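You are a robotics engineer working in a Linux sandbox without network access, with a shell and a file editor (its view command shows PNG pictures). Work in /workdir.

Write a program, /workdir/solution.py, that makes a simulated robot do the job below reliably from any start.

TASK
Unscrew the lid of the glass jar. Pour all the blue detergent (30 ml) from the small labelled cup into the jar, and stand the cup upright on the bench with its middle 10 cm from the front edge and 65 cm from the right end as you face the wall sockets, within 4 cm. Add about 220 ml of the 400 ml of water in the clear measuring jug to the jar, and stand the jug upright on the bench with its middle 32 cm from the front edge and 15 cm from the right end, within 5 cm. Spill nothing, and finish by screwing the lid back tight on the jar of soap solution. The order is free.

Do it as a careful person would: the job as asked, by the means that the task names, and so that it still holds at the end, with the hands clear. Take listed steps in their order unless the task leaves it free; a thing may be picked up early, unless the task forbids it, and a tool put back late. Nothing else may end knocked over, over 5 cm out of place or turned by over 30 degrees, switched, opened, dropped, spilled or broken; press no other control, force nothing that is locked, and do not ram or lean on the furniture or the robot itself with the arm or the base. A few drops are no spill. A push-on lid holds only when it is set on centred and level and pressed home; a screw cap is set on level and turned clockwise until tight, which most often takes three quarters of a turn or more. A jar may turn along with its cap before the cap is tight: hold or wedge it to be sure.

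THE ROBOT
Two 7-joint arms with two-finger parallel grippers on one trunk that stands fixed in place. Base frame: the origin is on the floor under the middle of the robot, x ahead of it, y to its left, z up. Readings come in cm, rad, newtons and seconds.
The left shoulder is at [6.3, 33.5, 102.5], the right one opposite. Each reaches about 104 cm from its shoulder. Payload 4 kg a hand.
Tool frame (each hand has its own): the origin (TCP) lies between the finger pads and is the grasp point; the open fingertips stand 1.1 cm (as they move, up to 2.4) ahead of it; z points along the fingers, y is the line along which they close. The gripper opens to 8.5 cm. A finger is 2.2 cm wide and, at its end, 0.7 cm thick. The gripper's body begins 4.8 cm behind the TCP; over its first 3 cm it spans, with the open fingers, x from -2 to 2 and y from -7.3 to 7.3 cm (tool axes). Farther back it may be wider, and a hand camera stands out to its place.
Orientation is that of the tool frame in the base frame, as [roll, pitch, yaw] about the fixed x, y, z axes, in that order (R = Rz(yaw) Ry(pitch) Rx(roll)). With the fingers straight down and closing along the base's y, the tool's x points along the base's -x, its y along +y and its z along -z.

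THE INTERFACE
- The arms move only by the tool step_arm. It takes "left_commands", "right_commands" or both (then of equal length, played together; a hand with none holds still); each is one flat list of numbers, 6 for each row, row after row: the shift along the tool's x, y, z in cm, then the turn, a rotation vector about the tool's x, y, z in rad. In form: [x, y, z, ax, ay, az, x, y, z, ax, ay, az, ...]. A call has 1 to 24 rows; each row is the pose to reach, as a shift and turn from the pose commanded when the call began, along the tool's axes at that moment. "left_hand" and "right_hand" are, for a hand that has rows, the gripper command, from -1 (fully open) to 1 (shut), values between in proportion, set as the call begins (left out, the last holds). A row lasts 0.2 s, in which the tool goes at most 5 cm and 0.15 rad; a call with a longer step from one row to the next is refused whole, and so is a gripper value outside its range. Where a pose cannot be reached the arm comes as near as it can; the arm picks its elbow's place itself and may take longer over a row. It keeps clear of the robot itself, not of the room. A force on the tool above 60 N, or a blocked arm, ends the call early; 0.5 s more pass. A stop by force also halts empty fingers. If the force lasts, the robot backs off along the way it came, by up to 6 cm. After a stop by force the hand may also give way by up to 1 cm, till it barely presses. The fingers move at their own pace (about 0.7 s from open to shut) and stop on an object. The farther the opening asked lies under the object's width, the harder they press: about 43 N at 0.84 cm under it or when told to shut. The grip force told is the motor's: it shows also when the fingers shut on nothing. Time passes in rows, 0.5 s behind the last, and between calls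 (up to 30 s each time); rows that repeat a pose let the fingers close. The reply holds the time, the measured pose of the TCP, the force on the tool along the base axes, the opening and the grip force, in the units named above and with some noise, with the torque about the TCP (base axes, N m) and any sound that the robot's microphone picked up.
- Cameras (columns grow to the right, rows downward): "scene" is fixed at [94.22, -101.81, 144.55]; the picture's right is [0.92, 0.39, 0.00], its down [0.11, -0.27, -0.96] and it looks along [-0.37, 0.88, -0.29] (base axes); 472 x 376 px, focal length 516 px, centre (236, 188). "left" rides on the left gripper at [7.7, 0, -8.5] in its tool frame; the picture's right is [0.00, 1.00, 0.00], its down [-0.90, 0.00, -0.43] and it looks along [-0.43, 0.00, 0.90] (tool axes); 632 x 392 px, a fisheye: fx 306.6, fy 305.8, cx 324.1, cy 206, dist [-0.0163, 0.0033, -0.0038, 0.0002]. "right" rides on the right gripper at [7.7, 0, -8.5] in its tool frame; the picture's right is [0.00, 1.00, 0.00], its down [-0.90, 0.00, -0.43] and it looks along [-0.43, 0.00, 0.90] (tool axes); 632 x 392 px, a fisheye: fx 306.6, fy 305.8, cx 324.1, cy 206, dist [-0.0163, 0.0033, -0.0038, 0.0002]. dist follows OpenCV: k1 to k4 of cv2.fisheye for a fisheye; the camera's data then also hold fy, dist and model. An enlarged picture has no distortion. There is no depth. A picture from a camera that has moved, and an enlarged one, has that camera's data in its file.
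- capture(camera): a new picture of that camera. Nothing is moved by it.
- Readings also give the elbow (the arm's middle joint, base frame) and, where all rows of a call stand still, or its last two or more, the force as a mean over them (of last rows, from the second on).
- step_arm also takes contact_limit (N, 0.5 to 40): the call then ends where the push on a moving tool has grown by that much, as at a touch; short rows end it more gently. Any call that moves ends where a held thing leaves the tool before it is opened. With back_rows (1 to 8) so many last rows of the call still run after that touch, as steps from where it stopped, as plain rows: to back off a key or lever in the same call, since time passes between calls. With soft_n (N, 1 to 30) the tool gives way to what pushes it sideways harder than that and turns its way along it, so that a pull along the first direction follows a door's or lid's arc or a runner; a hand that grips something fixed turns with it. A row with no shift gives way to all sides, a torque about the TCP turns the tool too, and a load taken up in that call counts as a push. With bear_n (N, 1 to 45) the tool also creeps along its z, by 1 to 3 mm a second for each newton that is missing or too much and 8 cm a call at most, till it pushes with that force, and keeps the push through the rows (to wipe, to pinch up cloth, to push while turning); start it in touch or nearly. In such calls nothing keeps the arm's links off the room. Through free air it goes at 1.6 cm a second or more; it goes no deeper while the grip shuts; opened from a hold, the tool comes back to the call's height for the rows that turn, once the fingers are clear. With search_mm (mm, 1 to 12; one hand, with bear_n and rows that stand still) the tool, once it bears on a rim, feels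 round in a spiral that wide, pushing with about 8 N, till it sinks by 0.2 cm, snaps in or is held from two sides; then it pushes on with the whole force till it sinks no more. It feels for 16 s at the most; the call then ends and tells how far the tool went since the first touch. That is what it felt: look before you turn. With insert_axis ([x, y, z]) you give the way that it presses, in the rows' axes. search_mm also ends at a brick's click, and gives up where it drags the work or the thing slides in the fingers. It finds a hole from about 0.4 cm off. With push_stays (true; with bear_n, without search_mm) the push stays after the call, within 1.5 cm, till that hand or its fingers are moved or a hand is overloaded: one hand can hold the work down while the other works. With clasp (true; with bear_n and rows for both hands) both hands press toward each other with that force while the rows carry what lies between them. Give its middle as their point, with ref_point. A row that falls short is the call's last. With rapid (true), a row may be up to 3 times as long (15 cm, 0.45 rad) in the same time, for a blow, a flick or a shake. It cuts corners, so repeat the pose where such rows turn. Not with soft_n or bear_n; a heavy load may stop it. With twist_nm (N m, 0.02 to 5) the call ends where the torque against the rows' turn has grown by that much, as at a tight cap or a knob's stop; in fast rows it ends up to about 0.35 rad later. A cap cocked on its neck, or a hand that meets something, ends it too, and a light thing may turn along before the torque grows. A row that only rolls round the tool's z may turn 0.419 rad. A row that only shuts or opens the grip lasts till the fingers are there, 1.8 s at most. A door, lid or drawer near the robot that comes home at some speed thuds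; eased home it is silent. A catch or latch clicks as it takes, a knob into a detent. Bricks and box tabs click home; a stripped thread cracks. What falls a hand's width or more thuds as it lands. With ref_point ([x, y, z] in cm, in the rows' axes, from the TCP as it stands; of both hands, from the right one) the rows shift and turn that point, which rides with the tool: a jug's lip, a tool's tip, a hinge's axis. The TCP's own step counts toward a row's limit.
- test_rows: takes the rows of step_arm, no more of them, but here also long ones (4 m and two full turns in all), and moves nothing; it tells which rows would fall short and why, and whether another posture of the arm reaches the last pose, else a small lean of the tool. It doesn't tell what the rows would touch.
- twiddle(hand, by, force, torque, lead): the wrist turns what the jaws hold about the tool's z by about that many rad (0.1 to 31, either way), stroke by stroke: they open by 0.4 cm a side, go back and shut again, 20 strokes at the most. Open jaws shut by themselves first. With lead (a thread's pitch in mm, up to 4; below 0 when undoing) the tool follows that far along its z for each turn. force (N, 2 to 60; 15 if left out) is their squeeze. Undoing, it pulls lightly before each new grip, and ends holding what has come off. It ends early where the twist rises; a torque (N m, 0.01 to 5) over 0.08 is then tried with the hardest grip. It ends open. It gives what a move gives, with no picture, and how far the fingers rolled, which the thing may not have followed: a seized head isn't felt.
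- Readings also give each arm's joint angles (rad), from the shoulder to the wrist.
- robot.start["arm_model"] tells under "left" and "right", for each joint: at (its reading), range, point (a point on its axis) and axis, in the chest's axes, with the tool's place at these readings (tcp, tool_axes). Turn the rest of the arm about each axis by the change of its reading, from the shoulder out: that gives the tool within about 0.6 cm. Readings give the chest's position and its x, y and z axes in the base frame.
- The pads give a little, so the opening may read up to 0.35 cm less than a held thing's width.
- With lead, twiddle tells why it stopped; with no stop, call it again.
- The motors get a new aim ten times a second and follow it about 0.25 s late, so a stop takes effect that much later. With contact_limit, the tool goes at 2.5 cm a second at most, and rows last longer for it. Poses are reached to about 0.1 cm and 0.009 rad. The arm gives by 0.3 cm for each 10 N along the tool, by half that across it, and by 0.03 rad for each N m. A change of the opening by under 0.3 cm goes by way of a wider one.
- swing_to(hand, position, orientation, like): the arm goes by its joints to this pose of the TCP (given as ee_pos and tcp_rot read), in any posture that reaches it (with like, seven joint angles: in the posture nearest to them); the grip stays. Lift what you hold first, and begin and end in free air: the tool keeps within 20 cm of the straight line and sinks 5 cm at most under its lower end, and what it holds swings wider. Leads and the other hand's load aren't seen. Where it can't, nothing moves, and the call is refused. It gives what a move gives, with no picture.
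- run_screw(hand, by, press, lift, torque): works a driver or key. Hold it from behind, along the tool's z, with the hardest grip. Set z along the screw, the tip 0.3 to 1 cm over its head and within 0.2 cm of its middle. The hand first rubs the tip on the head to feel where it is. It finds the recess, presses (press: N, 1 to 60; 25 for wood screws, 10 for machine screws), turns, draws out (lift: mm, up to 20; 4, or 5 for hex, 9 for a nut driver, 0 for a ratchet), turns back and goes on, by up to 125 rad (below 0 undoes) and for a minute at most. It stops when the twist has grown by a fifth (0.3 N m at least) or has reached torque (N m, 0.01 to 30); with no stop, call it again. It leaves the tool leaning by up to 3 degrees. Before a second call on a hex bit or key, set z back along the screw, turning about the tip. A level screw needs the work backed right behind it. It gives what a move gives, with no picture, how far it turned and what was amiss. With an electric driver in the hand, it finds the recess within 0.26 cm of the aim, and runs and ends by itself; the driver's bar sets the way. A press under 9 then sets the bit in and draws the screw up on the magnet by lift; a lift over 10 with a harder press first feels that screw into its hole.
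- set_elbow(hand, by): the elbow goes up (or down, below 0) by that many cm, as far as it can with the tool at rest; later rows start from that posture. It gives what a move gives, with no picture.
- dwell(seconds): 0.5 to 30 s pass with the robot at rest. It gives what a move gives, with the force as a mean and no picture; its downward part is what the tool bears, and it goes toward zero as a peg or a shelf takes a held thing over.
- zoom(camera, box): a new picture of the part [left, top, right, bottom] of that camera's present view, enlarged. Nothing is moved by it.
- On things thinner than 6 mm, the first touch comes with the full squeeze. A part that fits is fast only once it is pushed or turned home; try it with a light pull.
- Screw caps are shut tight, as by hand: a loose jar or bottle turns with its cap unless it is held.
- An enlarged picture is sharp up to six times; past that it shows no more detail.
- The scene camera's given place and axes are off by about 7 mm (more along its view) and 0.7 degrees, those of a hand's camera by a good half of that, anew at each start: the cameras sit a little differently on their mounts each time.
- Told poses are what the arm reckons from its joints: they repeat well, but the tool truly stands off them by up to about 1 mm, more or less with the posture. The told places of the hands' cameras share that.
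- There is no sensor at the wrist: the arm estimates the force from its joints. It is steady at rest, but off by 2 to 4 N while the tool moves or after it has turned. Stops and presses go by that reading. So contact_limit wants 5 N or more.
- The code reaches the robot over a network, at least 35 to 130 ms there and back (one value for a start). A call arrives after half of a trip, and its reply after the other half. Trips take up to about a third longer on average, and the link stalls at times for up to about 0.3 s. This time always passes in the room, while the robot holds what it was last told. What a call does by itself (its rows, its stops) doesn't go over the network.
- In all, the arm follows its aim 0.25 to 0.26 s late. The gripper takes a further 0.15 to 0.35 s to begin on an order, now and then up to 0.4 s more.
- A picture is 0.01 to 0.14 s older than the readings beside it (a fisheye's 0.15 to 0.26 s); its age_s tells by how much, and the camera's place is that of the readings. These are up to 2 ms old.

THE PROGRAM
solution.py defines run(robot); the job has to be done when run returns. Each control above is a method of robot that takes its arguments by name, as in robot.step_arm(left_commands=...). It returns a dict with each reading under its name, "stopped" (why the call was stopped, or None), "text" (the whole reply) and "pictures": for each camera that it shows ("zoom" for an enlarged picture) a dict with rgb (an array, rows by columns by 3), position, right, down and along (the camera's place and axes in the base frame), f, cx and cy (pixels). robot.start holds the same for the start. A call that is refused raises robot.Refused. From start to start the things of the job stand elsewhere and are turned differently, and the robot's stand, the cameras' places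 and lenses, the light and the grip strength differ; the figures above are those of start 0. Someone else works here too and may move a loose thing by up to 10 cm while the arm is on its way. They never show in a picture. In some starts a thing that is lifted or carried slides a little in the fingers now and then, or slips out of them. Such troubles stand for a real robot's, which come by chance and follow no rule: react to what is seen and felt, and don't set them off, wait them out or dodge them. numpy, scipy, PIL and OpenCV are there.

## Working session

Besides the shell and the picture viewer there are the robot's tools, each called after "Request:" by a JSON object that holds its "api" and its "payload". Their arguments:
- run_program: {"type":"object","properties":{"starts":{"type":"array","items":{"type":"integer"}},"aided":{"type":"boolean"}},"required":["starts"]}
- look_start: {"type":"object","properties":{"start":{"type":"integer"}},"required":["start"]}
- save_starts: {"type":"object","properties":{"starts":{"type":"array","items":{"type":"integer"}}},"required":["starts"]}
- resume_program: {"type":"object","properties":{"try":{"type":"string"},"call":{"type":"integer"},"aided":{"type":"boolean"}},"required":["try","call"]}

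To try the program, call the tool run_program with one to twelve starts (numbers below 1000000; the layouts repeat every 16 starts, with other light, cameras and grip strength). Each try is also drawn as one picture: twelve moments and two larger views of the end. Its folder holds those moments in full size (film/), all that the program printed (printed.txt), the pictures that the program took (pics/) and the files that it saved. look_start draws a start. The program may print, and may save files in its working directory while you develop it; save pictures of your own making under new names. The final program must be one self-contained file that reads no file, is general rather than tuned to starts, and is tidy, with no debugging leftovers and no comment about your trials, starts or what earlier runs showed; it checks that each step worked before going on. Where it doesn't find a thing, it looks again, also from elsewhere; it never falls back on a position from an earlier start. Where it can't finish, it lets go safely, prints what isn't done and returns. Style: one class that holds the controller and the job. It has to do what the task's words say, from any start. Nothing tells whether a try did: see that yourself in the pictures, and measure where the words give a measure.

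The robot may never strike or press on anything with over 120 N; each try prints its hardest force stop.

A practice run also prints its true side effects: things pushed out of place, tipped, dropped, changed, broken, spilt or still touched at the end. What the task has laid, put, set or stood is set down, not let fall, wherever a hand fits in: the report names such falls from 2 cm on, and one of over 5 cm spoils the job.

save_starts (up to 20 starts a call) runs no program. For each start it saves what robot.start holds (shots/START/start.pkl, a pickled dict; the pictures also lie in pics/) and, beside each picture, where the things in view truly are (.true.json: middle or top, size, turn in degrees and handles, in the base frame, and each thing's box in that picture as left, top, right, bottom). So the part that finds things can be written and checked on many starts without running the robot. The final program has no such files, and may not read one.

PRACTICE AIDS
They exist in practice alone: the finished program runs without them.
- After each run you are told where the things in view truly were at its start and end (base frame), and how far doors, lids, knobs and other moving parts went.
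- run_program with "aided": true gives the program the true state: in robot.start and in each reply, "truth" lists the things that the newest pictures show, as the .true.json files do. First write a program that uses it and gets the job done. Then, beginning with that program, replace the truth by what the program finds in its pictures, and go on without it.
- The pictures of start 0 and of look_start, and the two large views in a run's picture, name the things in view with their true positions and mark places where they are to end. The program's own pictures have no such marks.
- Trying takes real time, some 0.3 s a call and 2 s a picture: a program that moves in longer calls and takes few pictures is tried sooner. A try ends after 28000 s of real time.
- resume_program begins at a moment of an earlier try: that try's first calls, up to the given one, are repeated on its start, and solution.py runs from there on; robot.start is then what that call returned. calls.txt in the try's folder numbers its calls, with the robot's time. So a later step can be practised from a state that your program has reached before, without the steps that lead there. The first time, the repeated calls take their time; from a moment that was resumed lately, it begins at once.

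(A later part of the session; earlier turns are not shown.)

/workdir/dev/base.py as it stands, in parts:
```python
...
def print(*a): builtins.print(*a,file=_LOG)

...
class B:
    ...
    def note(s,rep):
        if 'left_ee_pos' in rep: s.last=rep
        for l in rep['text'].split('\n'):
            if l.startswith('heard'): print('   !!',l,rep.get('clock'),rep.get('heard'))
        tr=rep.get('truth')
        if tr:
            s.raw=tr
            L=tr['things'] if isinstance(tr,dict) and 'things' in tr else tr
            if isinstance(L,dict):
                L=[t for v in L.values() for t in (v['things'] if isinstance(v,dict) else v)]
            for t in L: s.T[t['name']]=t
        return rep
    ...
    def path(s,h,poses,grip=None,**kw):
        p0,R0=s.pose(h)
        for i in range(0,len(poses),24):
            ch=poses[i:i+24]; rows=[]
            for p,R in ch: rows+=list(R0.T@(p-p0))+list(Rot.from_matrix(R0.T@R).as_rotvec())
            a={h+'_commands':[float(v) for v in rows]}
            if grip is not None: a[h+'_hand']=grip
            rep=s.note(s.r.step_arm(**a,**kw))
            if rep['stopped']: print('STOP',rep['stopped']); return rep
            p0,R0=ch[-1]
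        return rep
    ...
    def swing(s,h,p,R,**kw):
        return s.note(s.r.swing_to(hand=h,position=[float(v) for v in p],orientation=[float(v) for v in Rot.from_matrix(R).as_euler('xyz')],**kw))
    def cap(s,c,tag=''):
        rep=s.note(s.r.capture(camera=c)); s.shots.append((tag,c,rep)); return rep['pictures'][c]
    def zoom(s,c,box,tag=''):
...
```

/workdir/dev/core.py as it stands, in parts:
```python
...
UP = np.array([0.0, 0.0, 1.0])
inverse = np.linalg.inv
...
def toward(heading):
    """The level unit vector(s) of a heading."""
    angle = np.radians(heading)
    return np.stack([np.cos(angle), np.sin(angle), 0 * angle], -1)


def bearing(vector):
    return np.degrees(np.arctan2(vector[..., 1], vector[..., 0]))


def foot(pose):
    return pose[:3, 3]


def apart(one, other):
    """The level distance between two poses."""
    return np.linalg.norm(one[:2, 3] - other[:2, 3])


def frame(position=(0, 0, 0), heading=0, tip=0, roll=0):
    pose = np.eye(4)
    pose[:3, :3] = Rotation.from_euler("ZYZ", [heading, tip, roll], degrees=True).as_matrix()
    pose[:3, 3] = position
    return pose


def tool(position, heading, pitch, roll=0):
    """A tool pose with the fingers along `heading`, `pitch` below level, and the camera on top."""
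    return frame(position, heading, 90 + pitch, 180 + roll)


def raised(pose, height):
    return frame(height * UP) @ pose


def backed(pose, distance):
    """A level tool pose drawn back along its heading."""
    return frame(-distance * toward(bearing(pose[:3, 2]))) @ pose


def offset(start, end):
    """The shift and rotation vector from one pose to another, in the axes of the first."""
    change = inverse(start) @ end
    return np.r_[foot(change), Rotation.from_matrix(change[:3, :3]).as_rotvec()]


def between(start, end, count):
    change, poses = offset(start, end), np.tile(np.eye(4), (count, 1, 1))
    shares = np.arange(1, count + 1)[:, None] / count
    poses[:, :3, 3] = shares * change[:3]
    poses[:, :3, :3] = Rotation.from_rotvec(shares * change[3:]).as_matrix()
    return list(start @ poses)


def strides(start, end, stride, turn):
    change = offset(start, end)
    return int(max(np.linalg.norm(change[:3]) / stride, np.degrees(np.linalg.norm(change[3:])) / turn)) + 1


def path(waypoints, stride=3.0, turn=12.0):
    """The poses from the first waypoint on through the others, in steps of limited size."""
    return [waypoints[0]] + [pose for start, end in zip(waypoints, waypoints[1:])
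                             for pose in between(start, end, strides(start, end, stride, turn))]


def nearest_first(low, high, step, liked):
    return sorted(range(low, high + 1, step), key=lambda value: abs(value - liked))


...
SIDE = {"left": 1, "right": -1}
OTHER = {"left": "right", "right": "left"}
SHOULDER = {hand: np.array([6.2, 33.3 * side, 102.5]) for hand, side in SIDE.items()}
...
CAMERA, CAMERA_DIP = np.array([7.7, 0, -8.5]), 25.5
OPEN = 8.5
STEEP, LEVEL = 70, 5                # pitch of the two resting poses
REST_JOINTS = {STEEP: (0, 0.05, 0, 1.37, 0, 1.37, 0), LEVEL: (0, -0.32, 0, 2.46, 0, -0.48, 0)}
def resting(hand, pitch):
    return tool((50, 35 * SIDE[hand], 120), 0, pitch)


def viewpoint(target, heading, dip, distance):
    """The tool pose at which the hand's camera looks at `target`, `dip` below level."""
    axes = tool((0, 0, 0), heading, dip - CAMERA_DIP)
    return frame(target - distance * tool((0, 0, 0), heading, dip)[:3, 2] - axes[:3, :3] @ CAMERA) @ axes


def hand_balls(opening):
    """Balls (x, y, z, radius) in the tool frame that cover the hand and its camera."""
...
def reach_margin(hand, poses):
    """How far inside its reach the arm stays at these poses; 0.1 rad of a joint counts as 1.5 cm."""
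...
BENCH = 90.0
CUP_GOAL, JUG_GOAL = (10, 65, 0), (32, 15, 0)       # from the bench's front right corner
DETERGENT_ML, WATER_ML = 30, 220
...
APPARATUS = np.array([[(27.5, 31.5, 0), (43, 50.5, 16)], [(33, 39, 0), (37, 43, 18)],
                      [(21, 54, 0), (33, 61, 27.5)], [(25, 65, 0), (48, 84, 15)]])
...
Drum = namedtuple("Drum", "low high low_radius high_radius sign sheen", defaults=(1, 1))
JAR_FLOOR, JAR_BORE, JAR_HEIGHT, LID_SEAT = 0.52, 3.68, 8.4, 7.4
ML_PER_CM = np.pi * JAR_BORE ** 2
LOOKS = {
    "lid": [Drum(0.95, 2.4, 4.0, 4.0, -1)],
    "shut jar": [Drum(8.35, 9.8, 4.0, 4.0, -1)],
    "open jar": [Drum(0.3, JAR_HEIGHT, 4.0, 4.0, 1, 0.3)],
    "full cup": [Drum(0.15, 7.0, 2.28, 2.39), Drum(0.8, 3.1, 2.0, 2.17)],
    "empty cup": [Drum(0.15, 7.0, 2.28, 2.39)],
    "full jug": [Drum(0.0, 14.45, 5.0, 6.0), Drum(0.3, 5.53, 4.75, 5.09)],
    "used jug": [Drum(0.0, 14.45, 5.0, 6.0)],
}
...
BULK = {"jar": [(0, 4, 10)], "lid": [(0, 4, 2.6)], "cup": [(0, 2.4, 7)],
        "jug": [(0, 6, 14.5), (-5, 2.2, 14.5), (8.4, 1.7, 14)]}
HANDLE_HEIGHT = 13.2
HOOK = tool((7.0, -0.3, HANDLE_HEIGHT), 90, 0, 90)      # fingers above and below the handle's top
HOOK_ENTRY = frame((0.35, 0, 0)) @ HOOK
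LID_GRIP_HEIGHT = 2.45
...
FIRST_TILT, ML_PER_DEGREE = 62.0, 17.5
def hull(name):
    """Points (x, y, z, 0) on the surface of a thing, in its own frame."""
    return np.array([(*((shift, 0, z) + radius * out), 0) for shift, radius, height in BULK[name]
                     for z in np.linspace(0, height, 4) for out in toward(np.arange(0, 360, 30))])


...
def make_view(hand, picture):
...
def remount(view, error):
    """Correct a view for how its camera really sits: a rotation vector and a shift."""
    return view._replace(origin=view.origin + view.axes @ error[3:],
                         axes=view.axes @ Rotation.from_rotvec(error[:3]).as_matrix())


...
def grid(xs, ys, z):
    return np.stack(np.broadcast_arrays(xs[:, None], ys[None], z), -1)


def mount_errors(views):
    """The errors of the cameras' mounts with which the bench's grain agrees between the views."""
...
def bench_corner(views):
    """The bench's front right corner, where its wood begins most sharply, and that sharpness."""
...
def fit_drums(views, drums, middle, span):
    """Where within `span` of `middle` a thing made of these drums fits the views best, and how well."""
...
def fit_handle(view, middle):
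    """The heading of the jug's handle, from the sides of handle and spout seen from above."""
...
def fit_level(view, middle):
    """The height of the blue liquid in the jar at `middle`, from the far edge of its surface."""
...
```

```bash
cd /workdir/dev; python3 - <<'E'
s=open('core.py').read()
s=s.replace("tool((50, 35 * SIDE[hand], 120), 0, pitch)","tool((53, 36 * SIDE[hand], 121), 0, pitch)")
open('core.py','w').write(s)
import base,numpy as np
for p in (70,5): print(base.best('left',np.array([53,36,121.]),base.frame(0,p)).round(2))
E
cat > job.py <<'E'


# ----------------------------------------------------------------------------------------- the job

# What a hand has taken: `grip` is the tool's pose in the thing's frame, `opening` the width at which
# it was approached and `way_out` the way back, in the tool's frame.
Hold = namedtuple("Hold", "name grip opening way_out")
GRIP_WIDTHS = {"jar": (7.6, 8.2), "lid": (7.6, 8.2), "cup": (4.2, 5.0), "jug": (0.85, 1.12), "handle": (1.9, 2.5)}
AMPLE, TIGHT = 2.0, 0.3     # room that is gladly taken, and the least that will do
SEEN = 0.42                 # the fit above which a thing counts as seen


class SoapJob:
    """The controller and the job. A step that does not work out raises RuntimeError."""

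    def __init__(self, robot):
        self.robot = robot
        self.readings = robot.start
        self.lenses = robot.start["pictures"]
        self.mounts = {hand: np.zeros(6) for hand in SIDE}
        self.corner = None
        self.things = {}
        self.looks = {"jar": LOOKS["shut jar"], "lid": LOOKS["lid"],
                      "cup": LOOKS["full cup"], "jug": LOOKS["full jug"]}
        self.held = {}
        self.jar_slid = np.zeros(3)
        self.lid_tight = True
        self.water = 0.0

    def run(self):
        steps = [("finding the things", self.survey),
                 ("opening the jar", self.open_jar),
                 ("pouring the detergent", self.pour_detergent),
                 ("standing the cup in its place", self.stand_cup),
                 ("pouring the water", self.pour_water),
                 ("standing the jug in its place", self.stand_jug),
                 ("shutting the jar", self.shut_jar),
                 ("the last check", self.last_check)]
        while steps and self.attempt(steps[0][1]):
            steps.pop(0)
        if steps:
            print("Not done:", ", ".join(task for task, _ in steps))
        else:
            print(f"Done, with {self.water:.0f} ml of water in the jar.")

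    def attempt(self, step):
        """Do a step; after a setback free the hands, look at everything anew and try again."""
        for setbacks in range(4):
            try:
                if setbacks and step != self.survey:
                    self.look_round()
                step()
                return True
            except (RuntimeError, self.robot.Refused) as setback:
                print("Setback:", setback)
                self.free_hands()
        return False

    # ---- readings and plain moves

    def call(self, control, **arguments):
        reply = getattr(self.robot, control)(**arguments)
        if "left_ee_pos" in reply:
            self.readings = reply
        heard = str(reply.get("heard", ""))
        if "snap" in heard or "pop" in heard:
            self.lid_tight = heard.rfind("snap") > heard.rfind("pop")
        return reply

    def pose(self, hand):
        pose = frame(self.readings[f"{hand}_ee_pos"])
        pose[:3, :3] = Rotation.from_euler("xyz", self.readings[f"{hand}_tcp_rot"]).as_matrix()
        return pose

    def opening(self, hand):
        return self.readings[f"{hand}_grip_width"]

    def is_steep(self, hand):
        return self.pose(hand)[2, 2] < -0.5

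    def play(self, paths, control="step_arm", **options):
        """Send each hand's poses, of which the first is its present one, as the rows of one call."""
        rows = {f"{hand}_commands": np.ravel([offset(poses[0], pose) for pose in poses[1:]]).tolist()
                for hand, poses in paths.items()}
        return self.call(control, **rows, **options)

    def follow(self, hand, waypoints, stride=4.0, turn=7.0, **options):
        """Go through the waypoints; return why the hand was stopped, or None."""
        poses = path([self.pose(hand), *waypoints], stride, turn)
        for first in range(0, len(poses) - 1, 24):
            stopped = self.play({hand: poses[first:first + 25]}, **options)["stopped"]
            if stopped:
                return stopped
        return None

    def move(self, hand, *waypoints, **options):
        """Go through the waypoints and make sure of arriving."""
        stopped = self.follow(hand, waypoints, **options)
        if stopped or strides(self.pose(hand), waypoints[-1], 1.0, 5.0) > 1:
            raise RuntimeError(f"the {hand} hand did not arrive: {stopped or 'out of reach'}")

    def set_opening(self, hand, width):
        if abs(self.opening(hand) - width) > 0.2:
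            self.play({hand: [self.pose(hand)] * 2}, **{f"{hand}_hand": 1 - 2 * width / OPEN})

    def close_on(self, hand, part):
        self.set_opening(hand, 0)
        self.check_grip(hand, part)

    def check_grip(self, hand, part):
        least, most = GRIP_WIDTHS[part]
        if not least < self.opening(hand) < most:
            raise RuntimeError(f"the {part} does not sit in the {hand} hand as it should")

    # ---- planning

    def room(self, hand, waypoints, opening=None, hold=None, ignore=(), **placed):
        """The least gap to anything, or to the end of its reach, that a hand has along a way.

        `placed` puts things, or the other hand, elsewhere than they are now.
        """
        poses = np.array(path(waypoints))
        gaps = [reach_margin(hand, poses)]
        if gaps[0] < 0:
            return gaps[0]
        hold, other = hold or self.held.get(hand), OTHER[hand]
        balls = hand_balls(self.opening(hand) if opening is None else opening)
        if hold:
            load = hull(hold.name)
            load[:, :3] = (load[:, :3] - foot(hold.grip)) @ hold.grip[:3, :3]
            balls, ignore = np.vstack([balls, load]), (*ignore, hold.name)
        centres = (balls[:, :3] @ poses[:, :3, :3].swapaxes(1, 2) + poses[:, None, :3, 3]).reshape(-1, 3)
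        radii = np.tile(balls[:, 3], len(poses))

        def gap(beyond):
            return (np.linalg.norm(beyond.clip(0), axis=1) + beyond.max(1).clip(None, 0) - radii).min()

        gaps += [gap(np.maximum(low - centres, centres - high)) for low, high in APPARATUS + self.corner]
        for name, pose in {**self.things, other: self.pose(other), **placed}.items():
            if name in ignore:
                continue
            local = (centres - foot(pose)) @ pose[:3, :3]
            if name == other:
                gaps += [(np.linalg.norm(local - ball[:3], axis=1) - ball[3] - radii).min()
                         for ball in hand_balls(OPEN)]
            else:
                gaps += [gap(np.c_[np.hypot(local[:, 0] - shift, local[:, 1]) - radius, local[:, 2] - height])
                         for shift, radius, height in BULK[name]]
        return min(gaps)

    @staticmethod
    def pick(options, rate, enough=AMPLE):
        """The first option with enough room, or else the roomiest, and its room."""
        best = (None, -np.inf)
        for option in options:
            room = rate(option)
            if room > best[1]:
                best = (option, room)
            if room >= enough:
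                break
        return best

    def choose(self, purpose, options, rate):
        option, room = self.pick(options, rate)
        if room < TIGHT:
            raise RuntimeError(f"there is no room to {purpose}")
        return option

    def arm_follows(self, hand, waypoints):
        """Whether the arm itself, from its present posture, can go through the waypoints."""
        return "would fall short" not in self.play({hand: [self.pose(hand), *waypoints]}, "test_rows")["text"]

    def bench_spots(self, near, border, step):
        """Places on the bench, `border` inside its edges, in the order of their distance from `near`."""
        spots = self.corner + grid(np.arange(border, 30, step), np.arange(border, 60, step), 0).reshape(-1, 3)
        return spots[np.linalg.norm(spots - near, axis=1).argsort()]

    def travel(self, hand, goal, ignore=()):
        """Go to a pose, over or around whatever is in the way."""
        start = self.pose(hand)
        detours = [frame((-back, 0, up)) for back, up in
                   ((0, 4), (0, 8), (6, 4), (0, 13), (8, 10), (14, 3), (0, 18), (14, 16))]
        routes = [[goal]]
        for detour in detours:
            routes += [[detour @ start, goal], [detour @ goal, goal], [detour @ start, detour @ goal, goal]]
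        middle = resting(hand, STEEP if self.is_steep(hand) else LEVEL)
        if hand not in self.held:
            routes += [[detour @ start, middle, detour @ goal, goal] for detour in detours]
        ends = min(self.room(hand, [pose], ignore=ignore) for pose in (start, goal))
        rooms = [min(self.room(hand, [start, *route], ignore=ignore), AMPLE, ends - 0.2) for route in routes]
        for index in np.argsort(np.negative(rooms), kind="stable")[:10]:
            if rooms[index] >= min(TIGHT, ends - 0.3) and self.arm_follows(hand, routes[index]):
                pace = {"stride": 2.0, "turn": 4.0} if hand in self.held else {}
                return self.move(hand, *routes[index], **pace)
        raise RuntimeError(f"the {hand} hand finds no free way")

    def rest(self, hand, pitch=None):
        """Go to a resting pose beside the work, from which the wrist bends the natural way."""
        present = STEEP if self.is_steep(hand) else LEVEL
        pitch = pitch or present
        if strides(self.pose(hand), resting(hand, present), 1.0, 3.0) > 1:
            self.travel(hand, resting(hand, present))
        pose = resting(hand, pitch)
        if pitch != present:
            self.follow(hand, [pose])
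        if abs(np.array(self.readings[f"{hand}_joint angles"])[[4, 6]]).max() > 1.7:
            self.call("swing_to", hand=hand, position=foot(pose).tolist(), like=list(REST_JOINTS[pitch]),
                      orientation=Rotation.from_matrix(pose[:3, :3]).as_euler("xyz").tolist())

    # ---- looking

    def picture(self, hand, shift, half):
        """An enlarged view of the square `shift` pixels off the middle of the hand's camera."""
        lens = self.lenses[hand]
        size = np.array(lens["rgb"].shape[1::-1])
        half = min(half, size.min() / 2)
        middle = np.clip(np.add((lens["cx"], lens["cy"]), shift), half, size - half)
        box = [int(edge) for edge in (*(middle - half), *(middle + half))]
        return make_view(hand, self.call("zoom", camera=hand, box=box)["pictures"]["zoom"])

    def view(self, hand, target, radius):
        """A view, from where the hand is, of what lies within `radius` of `target`."""
        self.call("dwell", seconds=0.5)
        camera = self.pose(hand) @ frame(CAMERA, 0, -CAMERA_DIP, 90)
        ray, focal = (target - foot(camera)) @ camera[:3, :3], self.lenses[hand]["f"]
        aside = np.hypot(ray[0], ray[1]) + 1e-6
        shift = focal * np.arctan2(aside, ray[2]) * ray[:2] / aside
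        return remount(self.picture(hand, shift, focal * np.arctan(radius / np.linalg.norm(ray))), self.mounts[hand])

    def aim_camera(self, hand, target, heading, dips, distances):
        options = (viewpoint(target, turned, dip, distance) for distance in distances for dip in dips
                   for turned in nearest_first(heading - 30, heading + 30, 10, heading))
        pose = self.choose("look", options, lambda pose: self.room(hand, [pose]))
        if pose[2, 2] < -0.5 and not self.is_steep(hand):
            self.rest(hand, STEEP)
        self.travel(hand, pose)

    def find(self, name, hand):
        """Find a thing from above: where it was last seen, and failing that all around."""
        last = foot(self.things[name])
        dips = (88, 78, 68) if name == "jug" else (65, 58)
        for shift in ((0, 0, 0), (0, 9, 0), (0, -9, 0), (8, 0, 0), (-6, 0, 0)):
            guess = last + shift
            for _ in range(2):
                heading = int(bearing(guess - SHOULDER[hand]))
                self.aim_camera(hand, guess + 4 * UP, heading, dips, (32, 38, 44))
                self.set_opening(hand, OPEN)
                view = self.view(hand, guess + 4 * UP, 17)
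                place, score = fit_drums([view], self.looks[name], guess, 12)
                centred, guess = np.linalg.norm(place - guess) < 3, place
                heading, handle_score = fit_handle(view, place) if name == "jug" else (0, 1)
                if centred and min(score, handle_score) > SEEN:
                    self.things[name] = frame(place, heading)
                    return
                if centred or score < SEEN / 2:
                    break
        raise RuntimeError(f"the {name} is not to be seen standing on the bench")

    def still_there(self, name, hand):
        """Whether the hand, from where it is, sees the thing in its known place."""
        known = foot(self.things[name])
        place, score = fit_drums([self.view(hand, known + 5 * UP, 12)], self.looks[name], known, 4)
        return score > 0.7 * SEEN and np.linalg.norm(place - known) < 0.7

    def look_round(self):
        for name in self.things:
            self.find(name, "left" if name == "cup" else "right")
            self.rest("left")

    def survey(self):
        """Look over the bench with both hands, calibrate their cameras and find everything."""
        def stations(side):
            return [tool((48, 22 * side, 120), 180, 90), tool((54, 24 * side, 120), -90 * side, 90),
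                    viewpoint(np.array([60, 20 * side - 5, BENCH]), 0, 88, 42),
                    viewpoint(np.array([60, 14 * side - 5, BENCH]), -25 * side, 58, 42)]

        if self.corner is None:
            views = []
            for goals in zip(*map(stations, SIDE.values())):
                ways = {hand: (self.pose(hand), goal) for hand, goal in zip(SIDE, goals)}
                count = max(strides(*way, 4.5, 8.0) for way in ways.values())
                if self.play({hand: [way[0], *between(*way, count)] for hand, way in ways.items()})["stopped"]:
                    raise RuntimeError("the hands were stopped above the bench")
                self.call("dwell", seconds=0.5)
                views += [self.picture(hand, (0, -35), 155) for hand in SIDE]
            self.mounts = mount_errors(views)
            views = [remount(view, self.mounts[view.hand]) for view in views]
            corner, sharpness = bench_corner(views)
            if sharpness < 0.6:
                raise RuntimeError("the edges of the bench are not to be seen")
            self.corner = corner
            for name in ("cup", "jug", "jar"):
                place, _ = fit_drums(views[:2] + views[-2:], self.looks[name], corner + (14, 36, 0), (12, 34))
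                self.things[name] = frame(place)
        self.look_round()

    # ---- taking and leaving things

    def reach_for(self, hand, name, opening, plan):
        """Bring the open fingers round a thing, looking at each stop whether it is still there.

        `plan` gives the stops on the way in and, last, the pose of the grasp.
        """
        for _ in range(4):
            *stops, grasp = plan()
            self.rest(hand, STEEP if grasp[2, 2] < -0.5 else LEVEL)
            self.set_opening(hand, opening)
            self.travel(hand, stops[0])
            for stop in stops:
                self.move(hand, stop, stride=2.0)
                if not self.still_there(name, hand):
                    break
            else:
                way_out = [inverse(grasp) @ stop for stop in reversed(stops)]
                self.held[hand] = Hold(name, inverse(self.things[name]) @ grasp, opening, way_out)
                return self.move(hand, grasp, stride=1.0, contact_limit=12)
            self.move(hand, stops[0])
            self.find(name, hand)
        raise RuntimeError(f"the {name} does not stay in its place")

    def lift(self, hand, height):
        self.move(hand, raised(self.pose(hand), height), stride=1.0)
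        self.check_grip(hand, self.held[hand].name)

    def put_down(self, hand, place):
        hold = self.held[hand]
        self.travel(hand, raised(place @ hold.grip, 3))
        self.check_grip(hand, hold.name)
        self.follow(hand, [raised(place @ hold.grip, -0.3)], stride=0.3, contact_limit=6)
        self.things[hold.name] = place
        self.let_go(hand)

    def let_go(self, hand):
        hold = self.held.pop(hand)
        self.set_opening(hand, hold.opening)
        self.move(hand, *(self.pose(hand) @ np.array(hold.way_out)), stride=1.5)

    def free_hands(self):
        """Set down what is carried where it was taken from, let go and draw back."""
        for hand in ("right", "left"):
            try:
                if hand in self.held:
                    hold = self.held[hand]
                    place = self.things[hold.name]
                    carried = self.pose(hand) @ inverse(hold.grip)
                    if 0.5 < self.opening(hand) < hold.opening - 0.25 and carried[2, 3] > place[2, 3] + 0.5:
                        self.put_down(hand, place)
                    else:
                        self.let_go(hand)
                if self.corner is not None:
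                    self.rest(hand)
            except (RuntimeError, self.robot.Refused) as setback:
                print("Setback:", setback)

    # ---- the jar and its lid

    def work_spot(self):
        """Where the jar has to stand for both hands to work at it: as near its place as may be."""
        def suits(spot):
            depth, across, _ = spot - self.corner
            return (5.5 < depth < 16 and across > 20 and spot[0] > 54
                    and np.linalg.norm((spot - SHOULDER["right"])[:2]) < 63.5
                    and np.linalg.norm(spot - foot(self.things["cup"])) > 12)

        place = foot(self.things["jar"])
        if suits(place):
            return frame(place)
        spots = (spot for spot in self.bench_spots(place, 6, 0.5)
                 if all(suits(spot + 0.5 * out) for out in toward(np.arange(0, 360, 45))))
        return frame(next(spots, place))

    @staticmethod
    def side_approach(grasp):
        return [raised(backed(grasp, 7.5), 8), backed(grasp, 7.5), grasp]

    def jar_approach(self, spot, **placed):
        """The left hand's way to the jar that leaves the most room to slide it to `spot`, and that room."""
        jar = self.things["jar"]

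        def rate(way):
            slid = [spot @ inverse(jar) @ pose for pose in reversed(way)]
            return min(self.room("left", way + slid, OPEN, ignore=("jar", "right"), **placed),
                       self.room("left", [way[-1], slid[0]], OPEN, Hold("jar", inverse(jar) @ way[-1], OPEN, []),
                                 ignore=("right",), **placed))

        return self.pick((self.side_approach(tool(foot(jar) + 4.8 * UP, heading, 10))
                          for heading in nearest_first(-70, 30, 10, -22)), rate)

    def hold_jar(self, slide=True):
        """Hold the jar on the bench with the left hand, at its work spot."""
        def plan():
            way, room = self.jar_approach(self.work_spot())
            if room < TIGHT:
                raise RuntimeError("there is no room to hold the jar")
            return way

        self.reach_for("left", "jar", OPEN, plan)
        self.close_on("left", "jar")
        self.slide_jar(foot(self.work_spot()) - foot(self.things["jar"]))

    def slide_jar(self, shift):
        if np.linalg.norm(shift) > 0.1:
            self.move("left", frame(shift) @ self.pose("left"), stride=0.5)
            self.things["jar"] = frame(shift) @ self.things["jar"]
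            self.jar_slid += shift

    @staticmethod
    def lid_approach(lid, heading):
        grasp = tool(foot(lid) + LID_GRIP_HEIGHT * UP, heading, 90)
        return [raised(grasp, 5), grasp]

    def lid_parking(self, **placed):
        """The right hand's way down to a free place for the lid, and its room."""
        things = {**self.things, **placed}
        spots = [frame(spot) for spot in self.bench_spots(foot(things["jar"]) - (3, 14, 0), 5, 1.5)
                 if np.linalg.norm((spot - SHOULDER["right"])[:2]) < 65]
        ways = (self.lid_approach(spot, heading) for spot in spots for heading in (0, 40, -40, 80, -80)
                if min(apart(spot, things["jar"]), apart(spot, things["jug"])) > 12 and spot[1, 3] < things["jar"][1, 3]
                and apart(spot, frame(self.corner + JUG_GOAL)) > 14)
        hold = Hold("lid", tool(LID_GRIP_HEIGHT * UP, 0, 90), OPEN, [])
        return self.pick(itertools.islice(ways, 200), lambda way: self.room("right", way, OPEN, hold, **placed))

    def twist_poses(self):
        """The right hand's poses on the lid, clear of the left hand, from clockwise to anticlockwise."""
        heading = bearing(self.pose("left")[:3, 2])
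        return [tool(foot(self.things["jar"]) + (LID_SEAT + LID_GRIP_HEIGHT) * UP, heading + turn, 90)
                for turn in (-40, 40)]

    def open_jar(self):
        if "lid" in self.things:
            return
        self.arrange_jug(for_lid=True)
        self.rest("right")
        self.hold_jar()
        self.find("jar", "right")
        parking, room = self.lid_parking()
        if room < TIGHT:
            raise RuntimeError("there is no room to lay the lid down")
        tight, loose = self.twist_poses()
        self.reach_for("right", "jar", OPEN, lambda: [raised(tight, 5), tight])
        for _ in range(8):
            self.close_on("right", "lid")
            self.move("right", raised(loose, 0.2))
            if not self.follow("right", [raised(loose, 1.5)], stride=0.4, contact_limit=15):
                break
            self.set_opening("right", OPEN)
            self.move("right", tight)
        else:
            raise RuntimeError("the lid does not come off")
        grip = tool(LID_GRIP_HEIGHT * UP, 0, 90)
        self.held["right"] = self.held["right"]._replace(name="lid", grip=grip)
        self.things["lid"] = parking[-1] @ inverse(grip)
        self.looks["jar"], self.lid_tight = LOOKS["open jar"], False
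        self.lift("right", 3.5)
        self.put_down("right", self.things["lid"])
        self.let_go("left")

    def shut_jar(self):
        self.rest("right")
        self.hold_jar()
        self.find("jar", "right")
        tight, loose = self.twist_poses()
        if "lid" in self.things:
            self.find("lid", "right")
            self.reach_for("right", "lid", OPEN, lambda: self.choose(
                "take the lid", (self.lid_approach(self.things["lid"], heading) for heading in nearest_first(-120, 120, 20, 0)),
                lambda way: self.room("right", way, OPEN, ignore=("lid",))))
            self.close_on("right", "lid")
            self.lift("right", 4)
            self.travel("right", raised(loose, 5))
            self.check_grip("right", "lid")
            self.move("right", raised(loose, 2), stride=1.0)
            self.follow("right", [raised(loose, -0.3)], stride=0.2, contact_limit=6)
            self.follow("right", between(loose, tight, 4)[2:3], bear_n=5, twist_nm=0.8)
            self.follow("right", [self.pose("right")] * 6, bear_n=18)
            self.follow("right", [self.pose("right") @ frame(heading=18)], turn=2.0, bear_n=12, twist_nm=0.6)
            del self.things["lid"]
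            self.looks["jar"] = LOOKS["shut jar"]
            self.let_go("right")
        self.rest("right")
        if not self.lid_tight:
            raise RuntimeError("the lid is not tight")
        self.slide_jar(-self.jar_slid)
        self.let_go("left")

    # ---- the cup and the jug

    def take_cup(self):
        def plan():
            cup = foot(self.things["cup"])
            ways = (self.side_approach(tool(cup + 4.3 * UP, heading, pitch))
                    for pitch in (15, 28) for heading in nearest_first(-100, 60, 10, -38))
            return self.choose("take the cup", ways, lambda way: self.room("left", way, 7.5, ignore=("cup",)))

        self.reach_for("left", "cup", 7.5, plan)
        self.close_on("left", "cup")
        turn = frame(heading=bearing(self.held["left"].grip[:3, 2]) + 90)
        self.things["cup"] = self.things["cup"] @ turn
        self.held["left"] = self.held["left"]._replace(grip=inverse(turn) @ self.held["left"].grip)
        self.lift("left", 4)

    @staticmethod
    def hook_approach(jug):
        entry = jug @ HOOK_ENTRY
        return [raised(backed(entry, 7.5), 4), backed(entry, 7.5), entry]

    def arrange_jug(self, for_lid=False):
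        """Slide and turn the jug on the bench, if need be, so that there is room to take it and to work."""
        spot = self.work_spot()
        jar_way, _ = self.jar_approach(spot, jug=frame())

        def suits(jug):
            room = min(self.room("right", self.hook_approach(jug), 3.2, ignore=("jug", "left"), jar=spot),
                       apart(jug, spot) - 14)
            if for_lid and room > TIGHT:
                room = min(room, self.jar_approach(spot, jug=jug)[1])
            if for_lid and room > TIGHT:
                left = spot @ inverse(self.things["jar"]) @ jar_way[-1]
                room = min(room, self.lid_parking(jug=jug, jar=spot, left=left)[1])
            return room

        def pinches(jug):
            for lean, heading in itertools.product((0, 15, 30), (180, 0)):
                pinch = jug @ tool((8.8, 0, HANDLE_HEIGHT), heading, 90)
                outward = frame(foot(pinch), bearing(foot(pinch) - SHOULDER["right"]))
                yield inverse(jug) @ outward @ frame(tip=-lean) @ inverse(outward) @ pinch

        def slide_room(goal, grip):
            way = [pose @ grip for pose in path([self.things["jug"], goal])]
            return min(self.room("right", way, 2.2, Hold("jug", grip, 5.5, []), ignore=("left",)) + 1,
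                       *(self.room("right", [raised(pose, 5), pose], 5.5, ignore=("jug", "left"))
                         for pose in (way[0], way[-1])))

        def best_pinch(goal):
            return self.pick(pinches(self.things["jug"]), lambda grip: slide_room(goal, grip))

        def rate(goal):
            room = suits(goal)
            return min(room, best_pinch(goal)[1]) if room > TIGHT else room

        def plan():
            nonlocal goal
            jug = self.things["jug"]
            places = [foot(jug), *self.bench_spots(foot(jug), 7, 3)[:40]]
            goal = self.choose("turn the jug", (frame(place, heading) for place in places
                                                for heading in (-65, -90, -40, -115, -20)), rate)
            pinch = jug @ best_pinch(goal)[0]
            return [raised(pinch, 5), pinch]

        goal = self.things["jug"]
        if suits(goal) >= AMPLE / 2:
            return
        self.reach_for("right", "jug", 5.5, plan)
        self.close_on("right", "handle")
        self.move("right", *(pose @ self.held["right"].grip for pose in path([self.things["jug"], goal], 0.7, 5.0)))
        self.things["jug"] = goal
        self.let_go("right")
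        self.find("jug", "right")

    def take_jug(self):
        self.find("jug", "right")
        self.arrange_jug()
        self.reach_for("right", "jug", 3.2, lambda: self.choose(
            "take the jug", [self.hook_approach(self.things["jug"])],
            lambda way: self.room("right", way, 3.2, ignore=("jug",))))
        self.set_opening("right", 1.7)
        self.move("right", self.things["jug"] @ HOOK)
        way_out = [inverse(HOOK) @ HOOK_ENTRY @ stop for stop in (frame(), *self.held["right"].way_out)]
        self.held["right"] = Hold("jug", HOOK, 3.2, way_out)
        self.close_on("right", "jug")
        self.lift("right", 4)

    def bring_to_jar(self, hand, pouring, headings, tilts):
        """Bring a vessel to the jar while the other hand watches; return the tool's pose for each tilt."""
        watcher, grip = OTHER[hand], self.held[hand].grip
        for _ in range(3):
            jar = self.things["jar"]
            heading = self.choose("pour", headings, lambda heading: self.room(
                hand, [pouring(jar, heading, tilt) @ grip for tilt in tilts], ignore=("jar", "lid")))
            self.travel(hand, raised(pouring(jar, heading, 0) @ grip, 1))
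            if self.still_there("jar", watcher):
                if not self.arm_follows(hand, [pouring(jar, heading, tilt) @ grip for tilt in tilts]):
                    raise RuntimeError("the wrist cannot pour from this posture")
                return lambda tilt: pouring(jar, heading, tilt) @ grip
            break
        raise RuntimeError("the jar is no longer in its place")

    def watch_jar(self, hand):
        """Make sure that the jar stands where it can be poured into, and keep this hand's camera on it."""
        self.rest(OTHER[hand])
        self.find("jar", hand)
        if apart(self.work_spot(), self.things["jar"]) > 1.5:
            self.rest("right")
            self.hold_jar()
            self.let_go("left")
            self.rest("left")
            self.find("jar", hand)
        self.aim_camera(hand, foot(self.things["jar"]) + 4 * UP, -40 * SIDE[hand], (50,), (44, 50))

    def pour_detergent(self):
        if self.looks["cup"] is LOOKS["empty cup"]:
            return
        self.watch_jar("right")
        self.take_cup()
        at = self.bring_to_jar("left", cup_pouring, nearest_first(20, 130, 10, 68), range(0, 126, 25))
        self.check_grip("left", "cup")
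        self.move("left", *map(at, range(0, 56, 5)))
        self.move("left", *map(at, np.linspace(55, 125, 24)))
        self.looks.update(cup=LOOKS["empty cup"], jar=[Drum(JAR_FLOOR, JAR_FLOOR + DETERGENT_ML / ML_PER_CM, JAR_BORE, JAR_BORE)])
        self.call("dwell", seconds=4)
        self.move("left", *map(at, np.linspace(125, 0, 22)))
        if not self.still_there("jar", "right"):
            raise RuntimeError("the detergent is not to be seen in the jar")

    def water_in_jar(self):
        jar = foot(self.things["jar"])
        for _ in range(4):
            level, sharpness = fit_level(self.view("left", jar + 4 * UP, 9), jar)
            if sharpness > 0.3:
                self.looks["jar"] = [Drum(JAR_FLOOR, level, JAR_BORE, JAR_BORE)]
                return (level - JAR_FLOOR) * ML_PER_CM - DETERGENT_ML
        raise RuntimeError("the level in the jar is not to be seen")

    def pour_water(self):
        if self.water > WATER_ML - 10:
            return
        self.watch_jar("left")
        self.take_jug()
        at = self.bring_to_jar("right", jug_pouring, nearest_first(-130, -10, 5, -66), (0, 20, 35, 46, 60, 72))
        self.looks["jug"] = LOOKS["used jug"]
        self.pour_stages(at)

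    def pour_stages(self, at):
        onset, pause = 54.5, 50.0
        self.move("right", *map(at, np.linspace(0, pause, 18)))
        for _ in range(6):
            missing = WATER_ML - self.water
            if missing < 10:
                break
            self.check_grip("right", "jug")
            tilt = onset + (WATER_ML if missing < 100 else self.water + 0.65 * missing) / ML_PER_DEGREE
            self.move("right", *map(at, np.r_[np.linspace(pause, tilt, 13), [tilt] * 11]))
            pause = tilt - 8
            self.move("right", *map(at, np.linspace(tilt, pause, 5)))
            before, self.water = self.water, self.water_in_jar()
            onset = tilt - self.water / ML_PER_DEGREE if self.water > before + 5 else onset + 1
        self.move("right", *map(at, np.linspace(pause, 0, 18)))

    def stand(self, hand, name, goal, take, headings):
        goal = self.corner + goal
        if hand not in self.held:
            if apart(self.things[name], frame(goal)) < 2.5:
                return
            take()
        hold = self.held[hand]

        def rate(place):
            pose = place @ hold.grip
            return min(self.room(hand, [raised(pose, 3), pose]),
                       self.room(hand, [pose, *(pose @ np.array(hold.way_out))], hold.opening, hold._replace(grip=frame((0, 0, -500)) @ hold.grip)))

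        self.put_down(hand, self.choose(f"stand the {name}", (frame(goal, heading) for heading in headings), rate))
        self.find(name, hand)
        if apart(self.things[name], frame(goal)) > 2.5:
            raise RuntimeError(f"the {name} is not in its place")

    def stand_cup(self):
        self.stand("left", "cup", CUP_GOAL, self.take_cup, nearest_first(-10, 150, 10, 42))

    def stand_jug(self):
        self.stand("right", "jug", JUG_GOAL, self.take_jug, nearest_first(-140, -20, 10, -78))

    def last_check(self):
        self.rest("left")
        self.look_round()
        self.stand_cup()
        self.stand_jug()
        for hand in SIDE:
            self.rest(hand)


def run(robot):
    SoapJob(robot).run()
E
cat > fake.py <<'E'
"""Kinematic stand-in for the robot, to exercise the planner offline."""
import sys,time
exec(open('core.py').read()+open('job.py').read())
np.set_printoptions(precision=1,suppress=True,linewidth=200)
L=[(45,-33,58.1,-1.2,58,19.7,51.7,-18.7,-166),(50,-43,61.2,-15.4,61.9,8.1,62.5,-35.5,170),(55,-43,66.8,-5.6,66.3,12.9,64.3,-24.6,-27),(50,-43,62.1,-7,61.8,13.1,58.4,-26.1,-75),(50,-43,64.1,-13.1,64.4,10.1,62.7,-36.2,-27),(55,-33,65.2,-2.1,66.4,23.7,67.1,-18.4,-98),(50,-33,62.1,3,59.1,19.5,65.7,-14,-113),(55,-38,69.4,-3.2,66.2,18.9,64.8,-18.1,-88),(50,-38,61.5,0,59.5,16.9,58.9,-20.1,31),(50,-43,61.7,-12.5,63.7,9,63.1,-36.2,-172),(50,-33,62.8,6,61,21.2,62.4,-27.4,177),(45,-43,58,-4.3,59.7,12.9,55.4,-31.2,127),(45,-38,58.8,-1.1,56,16.8,60.6,-22.9,-161),(45,-33,55.5,-4,58.3,23.2,60.3,-22.3,-67),(45,-43,57.1,-13.9,58.4,9,56.3,-35.1,-79),(55,-38,67,-5.5,67.8,18,63.9,-26.8,-173)]
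class R:
    class Refused(Exception): pass
    start={'pictures':None,'left_joint angles':[0]*7,'right_joint angles':[0]*7}
class Fake(SoapJob):
    def __init__(s,l):
        super().__init__(R); s.P={h:resting(h,STEEP) for h in SIDE}; s.W={h:OPEN for h in SIDE}; s.log=[]
        s.corner=np.array([l[0],l[1],90.]); s.things={'cup':frame((l[4],l[5],90)),'jug':frame((l[6],l[7],90)-1.4*toward(l[8]),l[8]),'jar':frame((l[2],l[3],90))}
    def pose(s,h): return s.P[h]
    def opening(s,h): return s.W[h]
    def set_opening(s,h,w): s.W[h]=w
    def close_on(s,h,part): s.W[h]=np.mean(GRIP_WIDTHS[part]); s.log.append(f'{part}@{bearing(s.P[h][:3,2]+s.P[h][:3,0]*(part!="jug")):.0f}/{-np.degrees(np.arcsin(s.P[h][2,2].clip(-1,1))):.0f}')
    def call(s,*a,**k): return {'stopped':None,'text':''}
    def follow(s,h,w,**k):
        s.P[h]=w[-1]
        if 'bear_n' in k: s.lid_tight=True
    def find(s,name,hand):
        g=foot(s.things[name]); s.aim_camera(hand,g+4*UP,int(bearing(g-SHOULDER[hand])),(88,78,68) if name=='jug' else (65,58),(32,38,44)); s.W[hand]=OPEN
    def still_there(s,*a): return True
    def water_in_jar(s): return 220
    def let_go(s,h):
        n=s.held[h].name; p=s.things.get(n,frame()); s.log.append(f'>{n}{(foot(p)-s.corner)[:2].round()}{bearing(p[:3,0]):.0f}'); super().let_go(h)
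    def choose(s,purpose,options,rate):
        o,r=s.pick(options,rate)
        if r<1.5 or purpose=='pour': s.log.append(f'({purpose} {o if purpose=="pour" else ""} {r:.1f})')
        if r<TIGHT: raise RuntimeError('no room '+purpose)
        return o
    def attempt(s,step):
        try: step(); return True
        except RuntimeError as e:
            import traceback; s.fail=step.__name__+': '+str(e)+' '+'/'.join(f.name for f in traceback.extract_tb(e.__traceback__)[2:]); return False
def go(l):
    import io,contextlib
    f=Fake(l); f.fail=None
    with contextlib.redirect_stdout(io.StringIO()): f.run()
    return f
if __name__=='__main__':
    for i,l in enumerate(L):
        t=time.time(); f=go(l); print(i,f'{time.time()-t:.0f}s',' '.join(f.log),f.fail or '')
E
python3 fake.py
```

```text
[-0.07  0.13  0.    1.25 -0.03  1.41  0.07]
[ 0.46 -0.22  0.5   2.46  0.03 -0.6   0.08]
0 2s handle@14/90 >jug[ 8. 15.]-20 jar@-10/10 lid@-50/90 >lid[22.  5.]0 >jar[13. 32.]0 cup@-50/15 (pour 70 4.4) >cup[10. 65.]40 jug@70/-0 (pour -65 5.4) >jug[32. 15.]-80 jar@-10/10 lid@-80/90 >lid[-45.  33.]0 >jar[13. 32.]0 
1 3s handle@-10/90 >jug[7. 7.]-65 jar@-20/10 lid@-60/90 >lid[17. 17.]-80 >jar[11. 28.]0 cup@-50/15 (pour 70 5.8) >cup[10. 65.]40 jug@25/-0 (pour -65 5.8) >jug[32. 15.]-80 jar@-20/10 lid@-60/90 >lid[-50.  43.]0 >jar[11. 28.]0 
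2 2s jar@-20/10 lid@-60/90 >lid[8. 5.]-40 >jar[ 8. 36.]0 cup@-40/15 (pour 70 5.4) >cup[10. 65.]40 jug@63/-0 (pour -65 8.6) >jug[32. 15.]-80 jar@-20/10 lid@0/90 >lid[-55.  43.]0 >jar[12. 37.]0 
3 1s handle@105/90 >jug[ 8. 18.]-40 jar@-20/10 lid@-60/90 open_jar: the right hand finds no free way put_down/travel
4 3s handle@145/75 >jug[7. 7.]-65 jar@-20/10 lid@-60/90 >lid[17. 17.]-80 >jar[14. 30.]0 cup@-40/15 (pour 70 6.3) >cup[10. 65.]40 jug@25/-0 (pour -65 6.8) >jug[32. 15.]-80 jar@-20/10 lid@-60/90 >lid[-50.  43.]0 >jar[14. 30.]0 
5 2s handle@60/60 >jug[16. 16.]-65 jar@-20/10 lid@-60/90 >lid[5. 6.]-80 >jar[ 6. 30.]0 cup@-40/15 (pour 70 7.1) >cup[10. 65.]40 jug@25/-0 (pour -65 7.7) >jug[32. 15.]-80 jar@-20/10 lid@0/90 >lid[-55.  33.]0 >jar[10. 31.]0 
6 2s jar@-10/10 lid@-50/90 >lid[5. 6.]80 >jar[ 9. 34.]0 cup@-50/15 (pour 70 6.4) >cup[10. 65.]40 jug@-23/-0 (pour -65 6.9) >jug[32. 15.]-80 jar@-10/10 lid@0/90 >lid[-50.  33.]0 >jar[12. 36.]0 
7 2s handle@78/75 >jug[13. 16.]-65 jar@-20/10 lid@-60/90 >lid[5. 5.]-80 >jar[ 8. 32.]0 cup@-40/15 (pour 70 7.6) >cup[10. 65.]40 jug@25/-0 (pour -65 8.5) >jug[32. 15.]-80 jar@-20/10 lid@0/90 >lid[-55.  38.]0 >jar[14. 35.]0 
8 1s handle@-143/75 >jug[ 8. 17.]-40 jar@-20/10 lid@-60/90 open_jar: the right hand finds no free way put_down/travel
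9 3s handle@8/90 >jug[10.  7.]-65 jar@-20/10 lid@-60/90 >lid[18. 20.]0 >jar[12. 30.]0 cup@-40/15 (pour 70 6.7) >cup[10. 65.]40 jug@25/-0 (pour -65 6.3) >jug[32. 15.]-80 jar@-20/10 lid@-80/90 >lid[-50.  43.]0 >jar[12. 30.]0 
10 2s handle@-3/90 >jug[13.  7.]-65 jar@-10/10 lid@-50/90 >lid[10. 23.]-40 >jar[ 8. 36.]0 cup@-40/15 (pour 70 5.9) >cup[10. 65.]40 jug@25/-0 (pour -65 6.5) >jug[32. 15.]-80 jar@-10/10 lid@-20/90 >lid[-50.  33.]0 >jar[13. 39.]0 
11 2s handle@-53/90 >jug[11. 11.]-65 jar@-20/10 lid@-60/90 >lid[11. 26.]-40 >jar[13. 39.]0 cup@10/15 (pour 70 7.1) >cup[10. 65.]40 jug@25/-0 (pour -65 4.1) >jug[32. 15.]-80 jar@-20/10 lid@-40/90 >lid[-45.  43.]0 >jar[13. 39.]0 
12 3s handle@19/90 >jug[19. 16.]-115 jar@-10/10 lid@-50/90 >lid[ 6. 23.]-80 >jar[14. 37.]0 cup@-50/15 (pour 70 6.8) >cup[10. 65.]40 jug@-25/-0 (pour -65 4.1) >jug[32. 15.]-80 jar@-10/10 lid@40/90 shut_jar: the right hand finds no free way travel
13 2s handle@97/75 >jug[19. 13.]-65 jar@-20/10 lid@-60/90 >lid[ 5. 10.]-40 >jar[10. 29.]0 cup@-50/15 (pour 70 6.6) >cup[10. 65.]40 jug@25/-0 (pour -65 2.1) >jug[32. 15.]-80 jar@-20/10 lid@0/90 >lid[-45.  33.]0 >jar[10. 29.]0 
14 3s handle@101/90 >jug[7. 7.]-65 jar@-20/10 lid@-60/90 >lid[17. 17.]0 >jar[12. 29.]0 cup@-50/15 (pour 70 6.5) >cup[10. 65.]40 jug@25/-0 (pour -60 3.6) >jug[32. 15.]-80 jar@-20/10 lid@-60/90 >lid[-45.  43.]0 >jar[12. 29.]0 
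15 3s handle@7/90 >jug[7. 7.]-65 jar@-20/10 lid@-60/90 >lid[14. 20.]0 >jar[ 8. 32.]0 cup@-40/15 (pour 70 8.4) >cup[10. 65.]40 jug@25/-0 (pour -65 8.5) >jug[32. 15.]-80 jar@-20/10 lid@0/90 >lid[-55.  38.]0 >jar[12. 32.]0 
```

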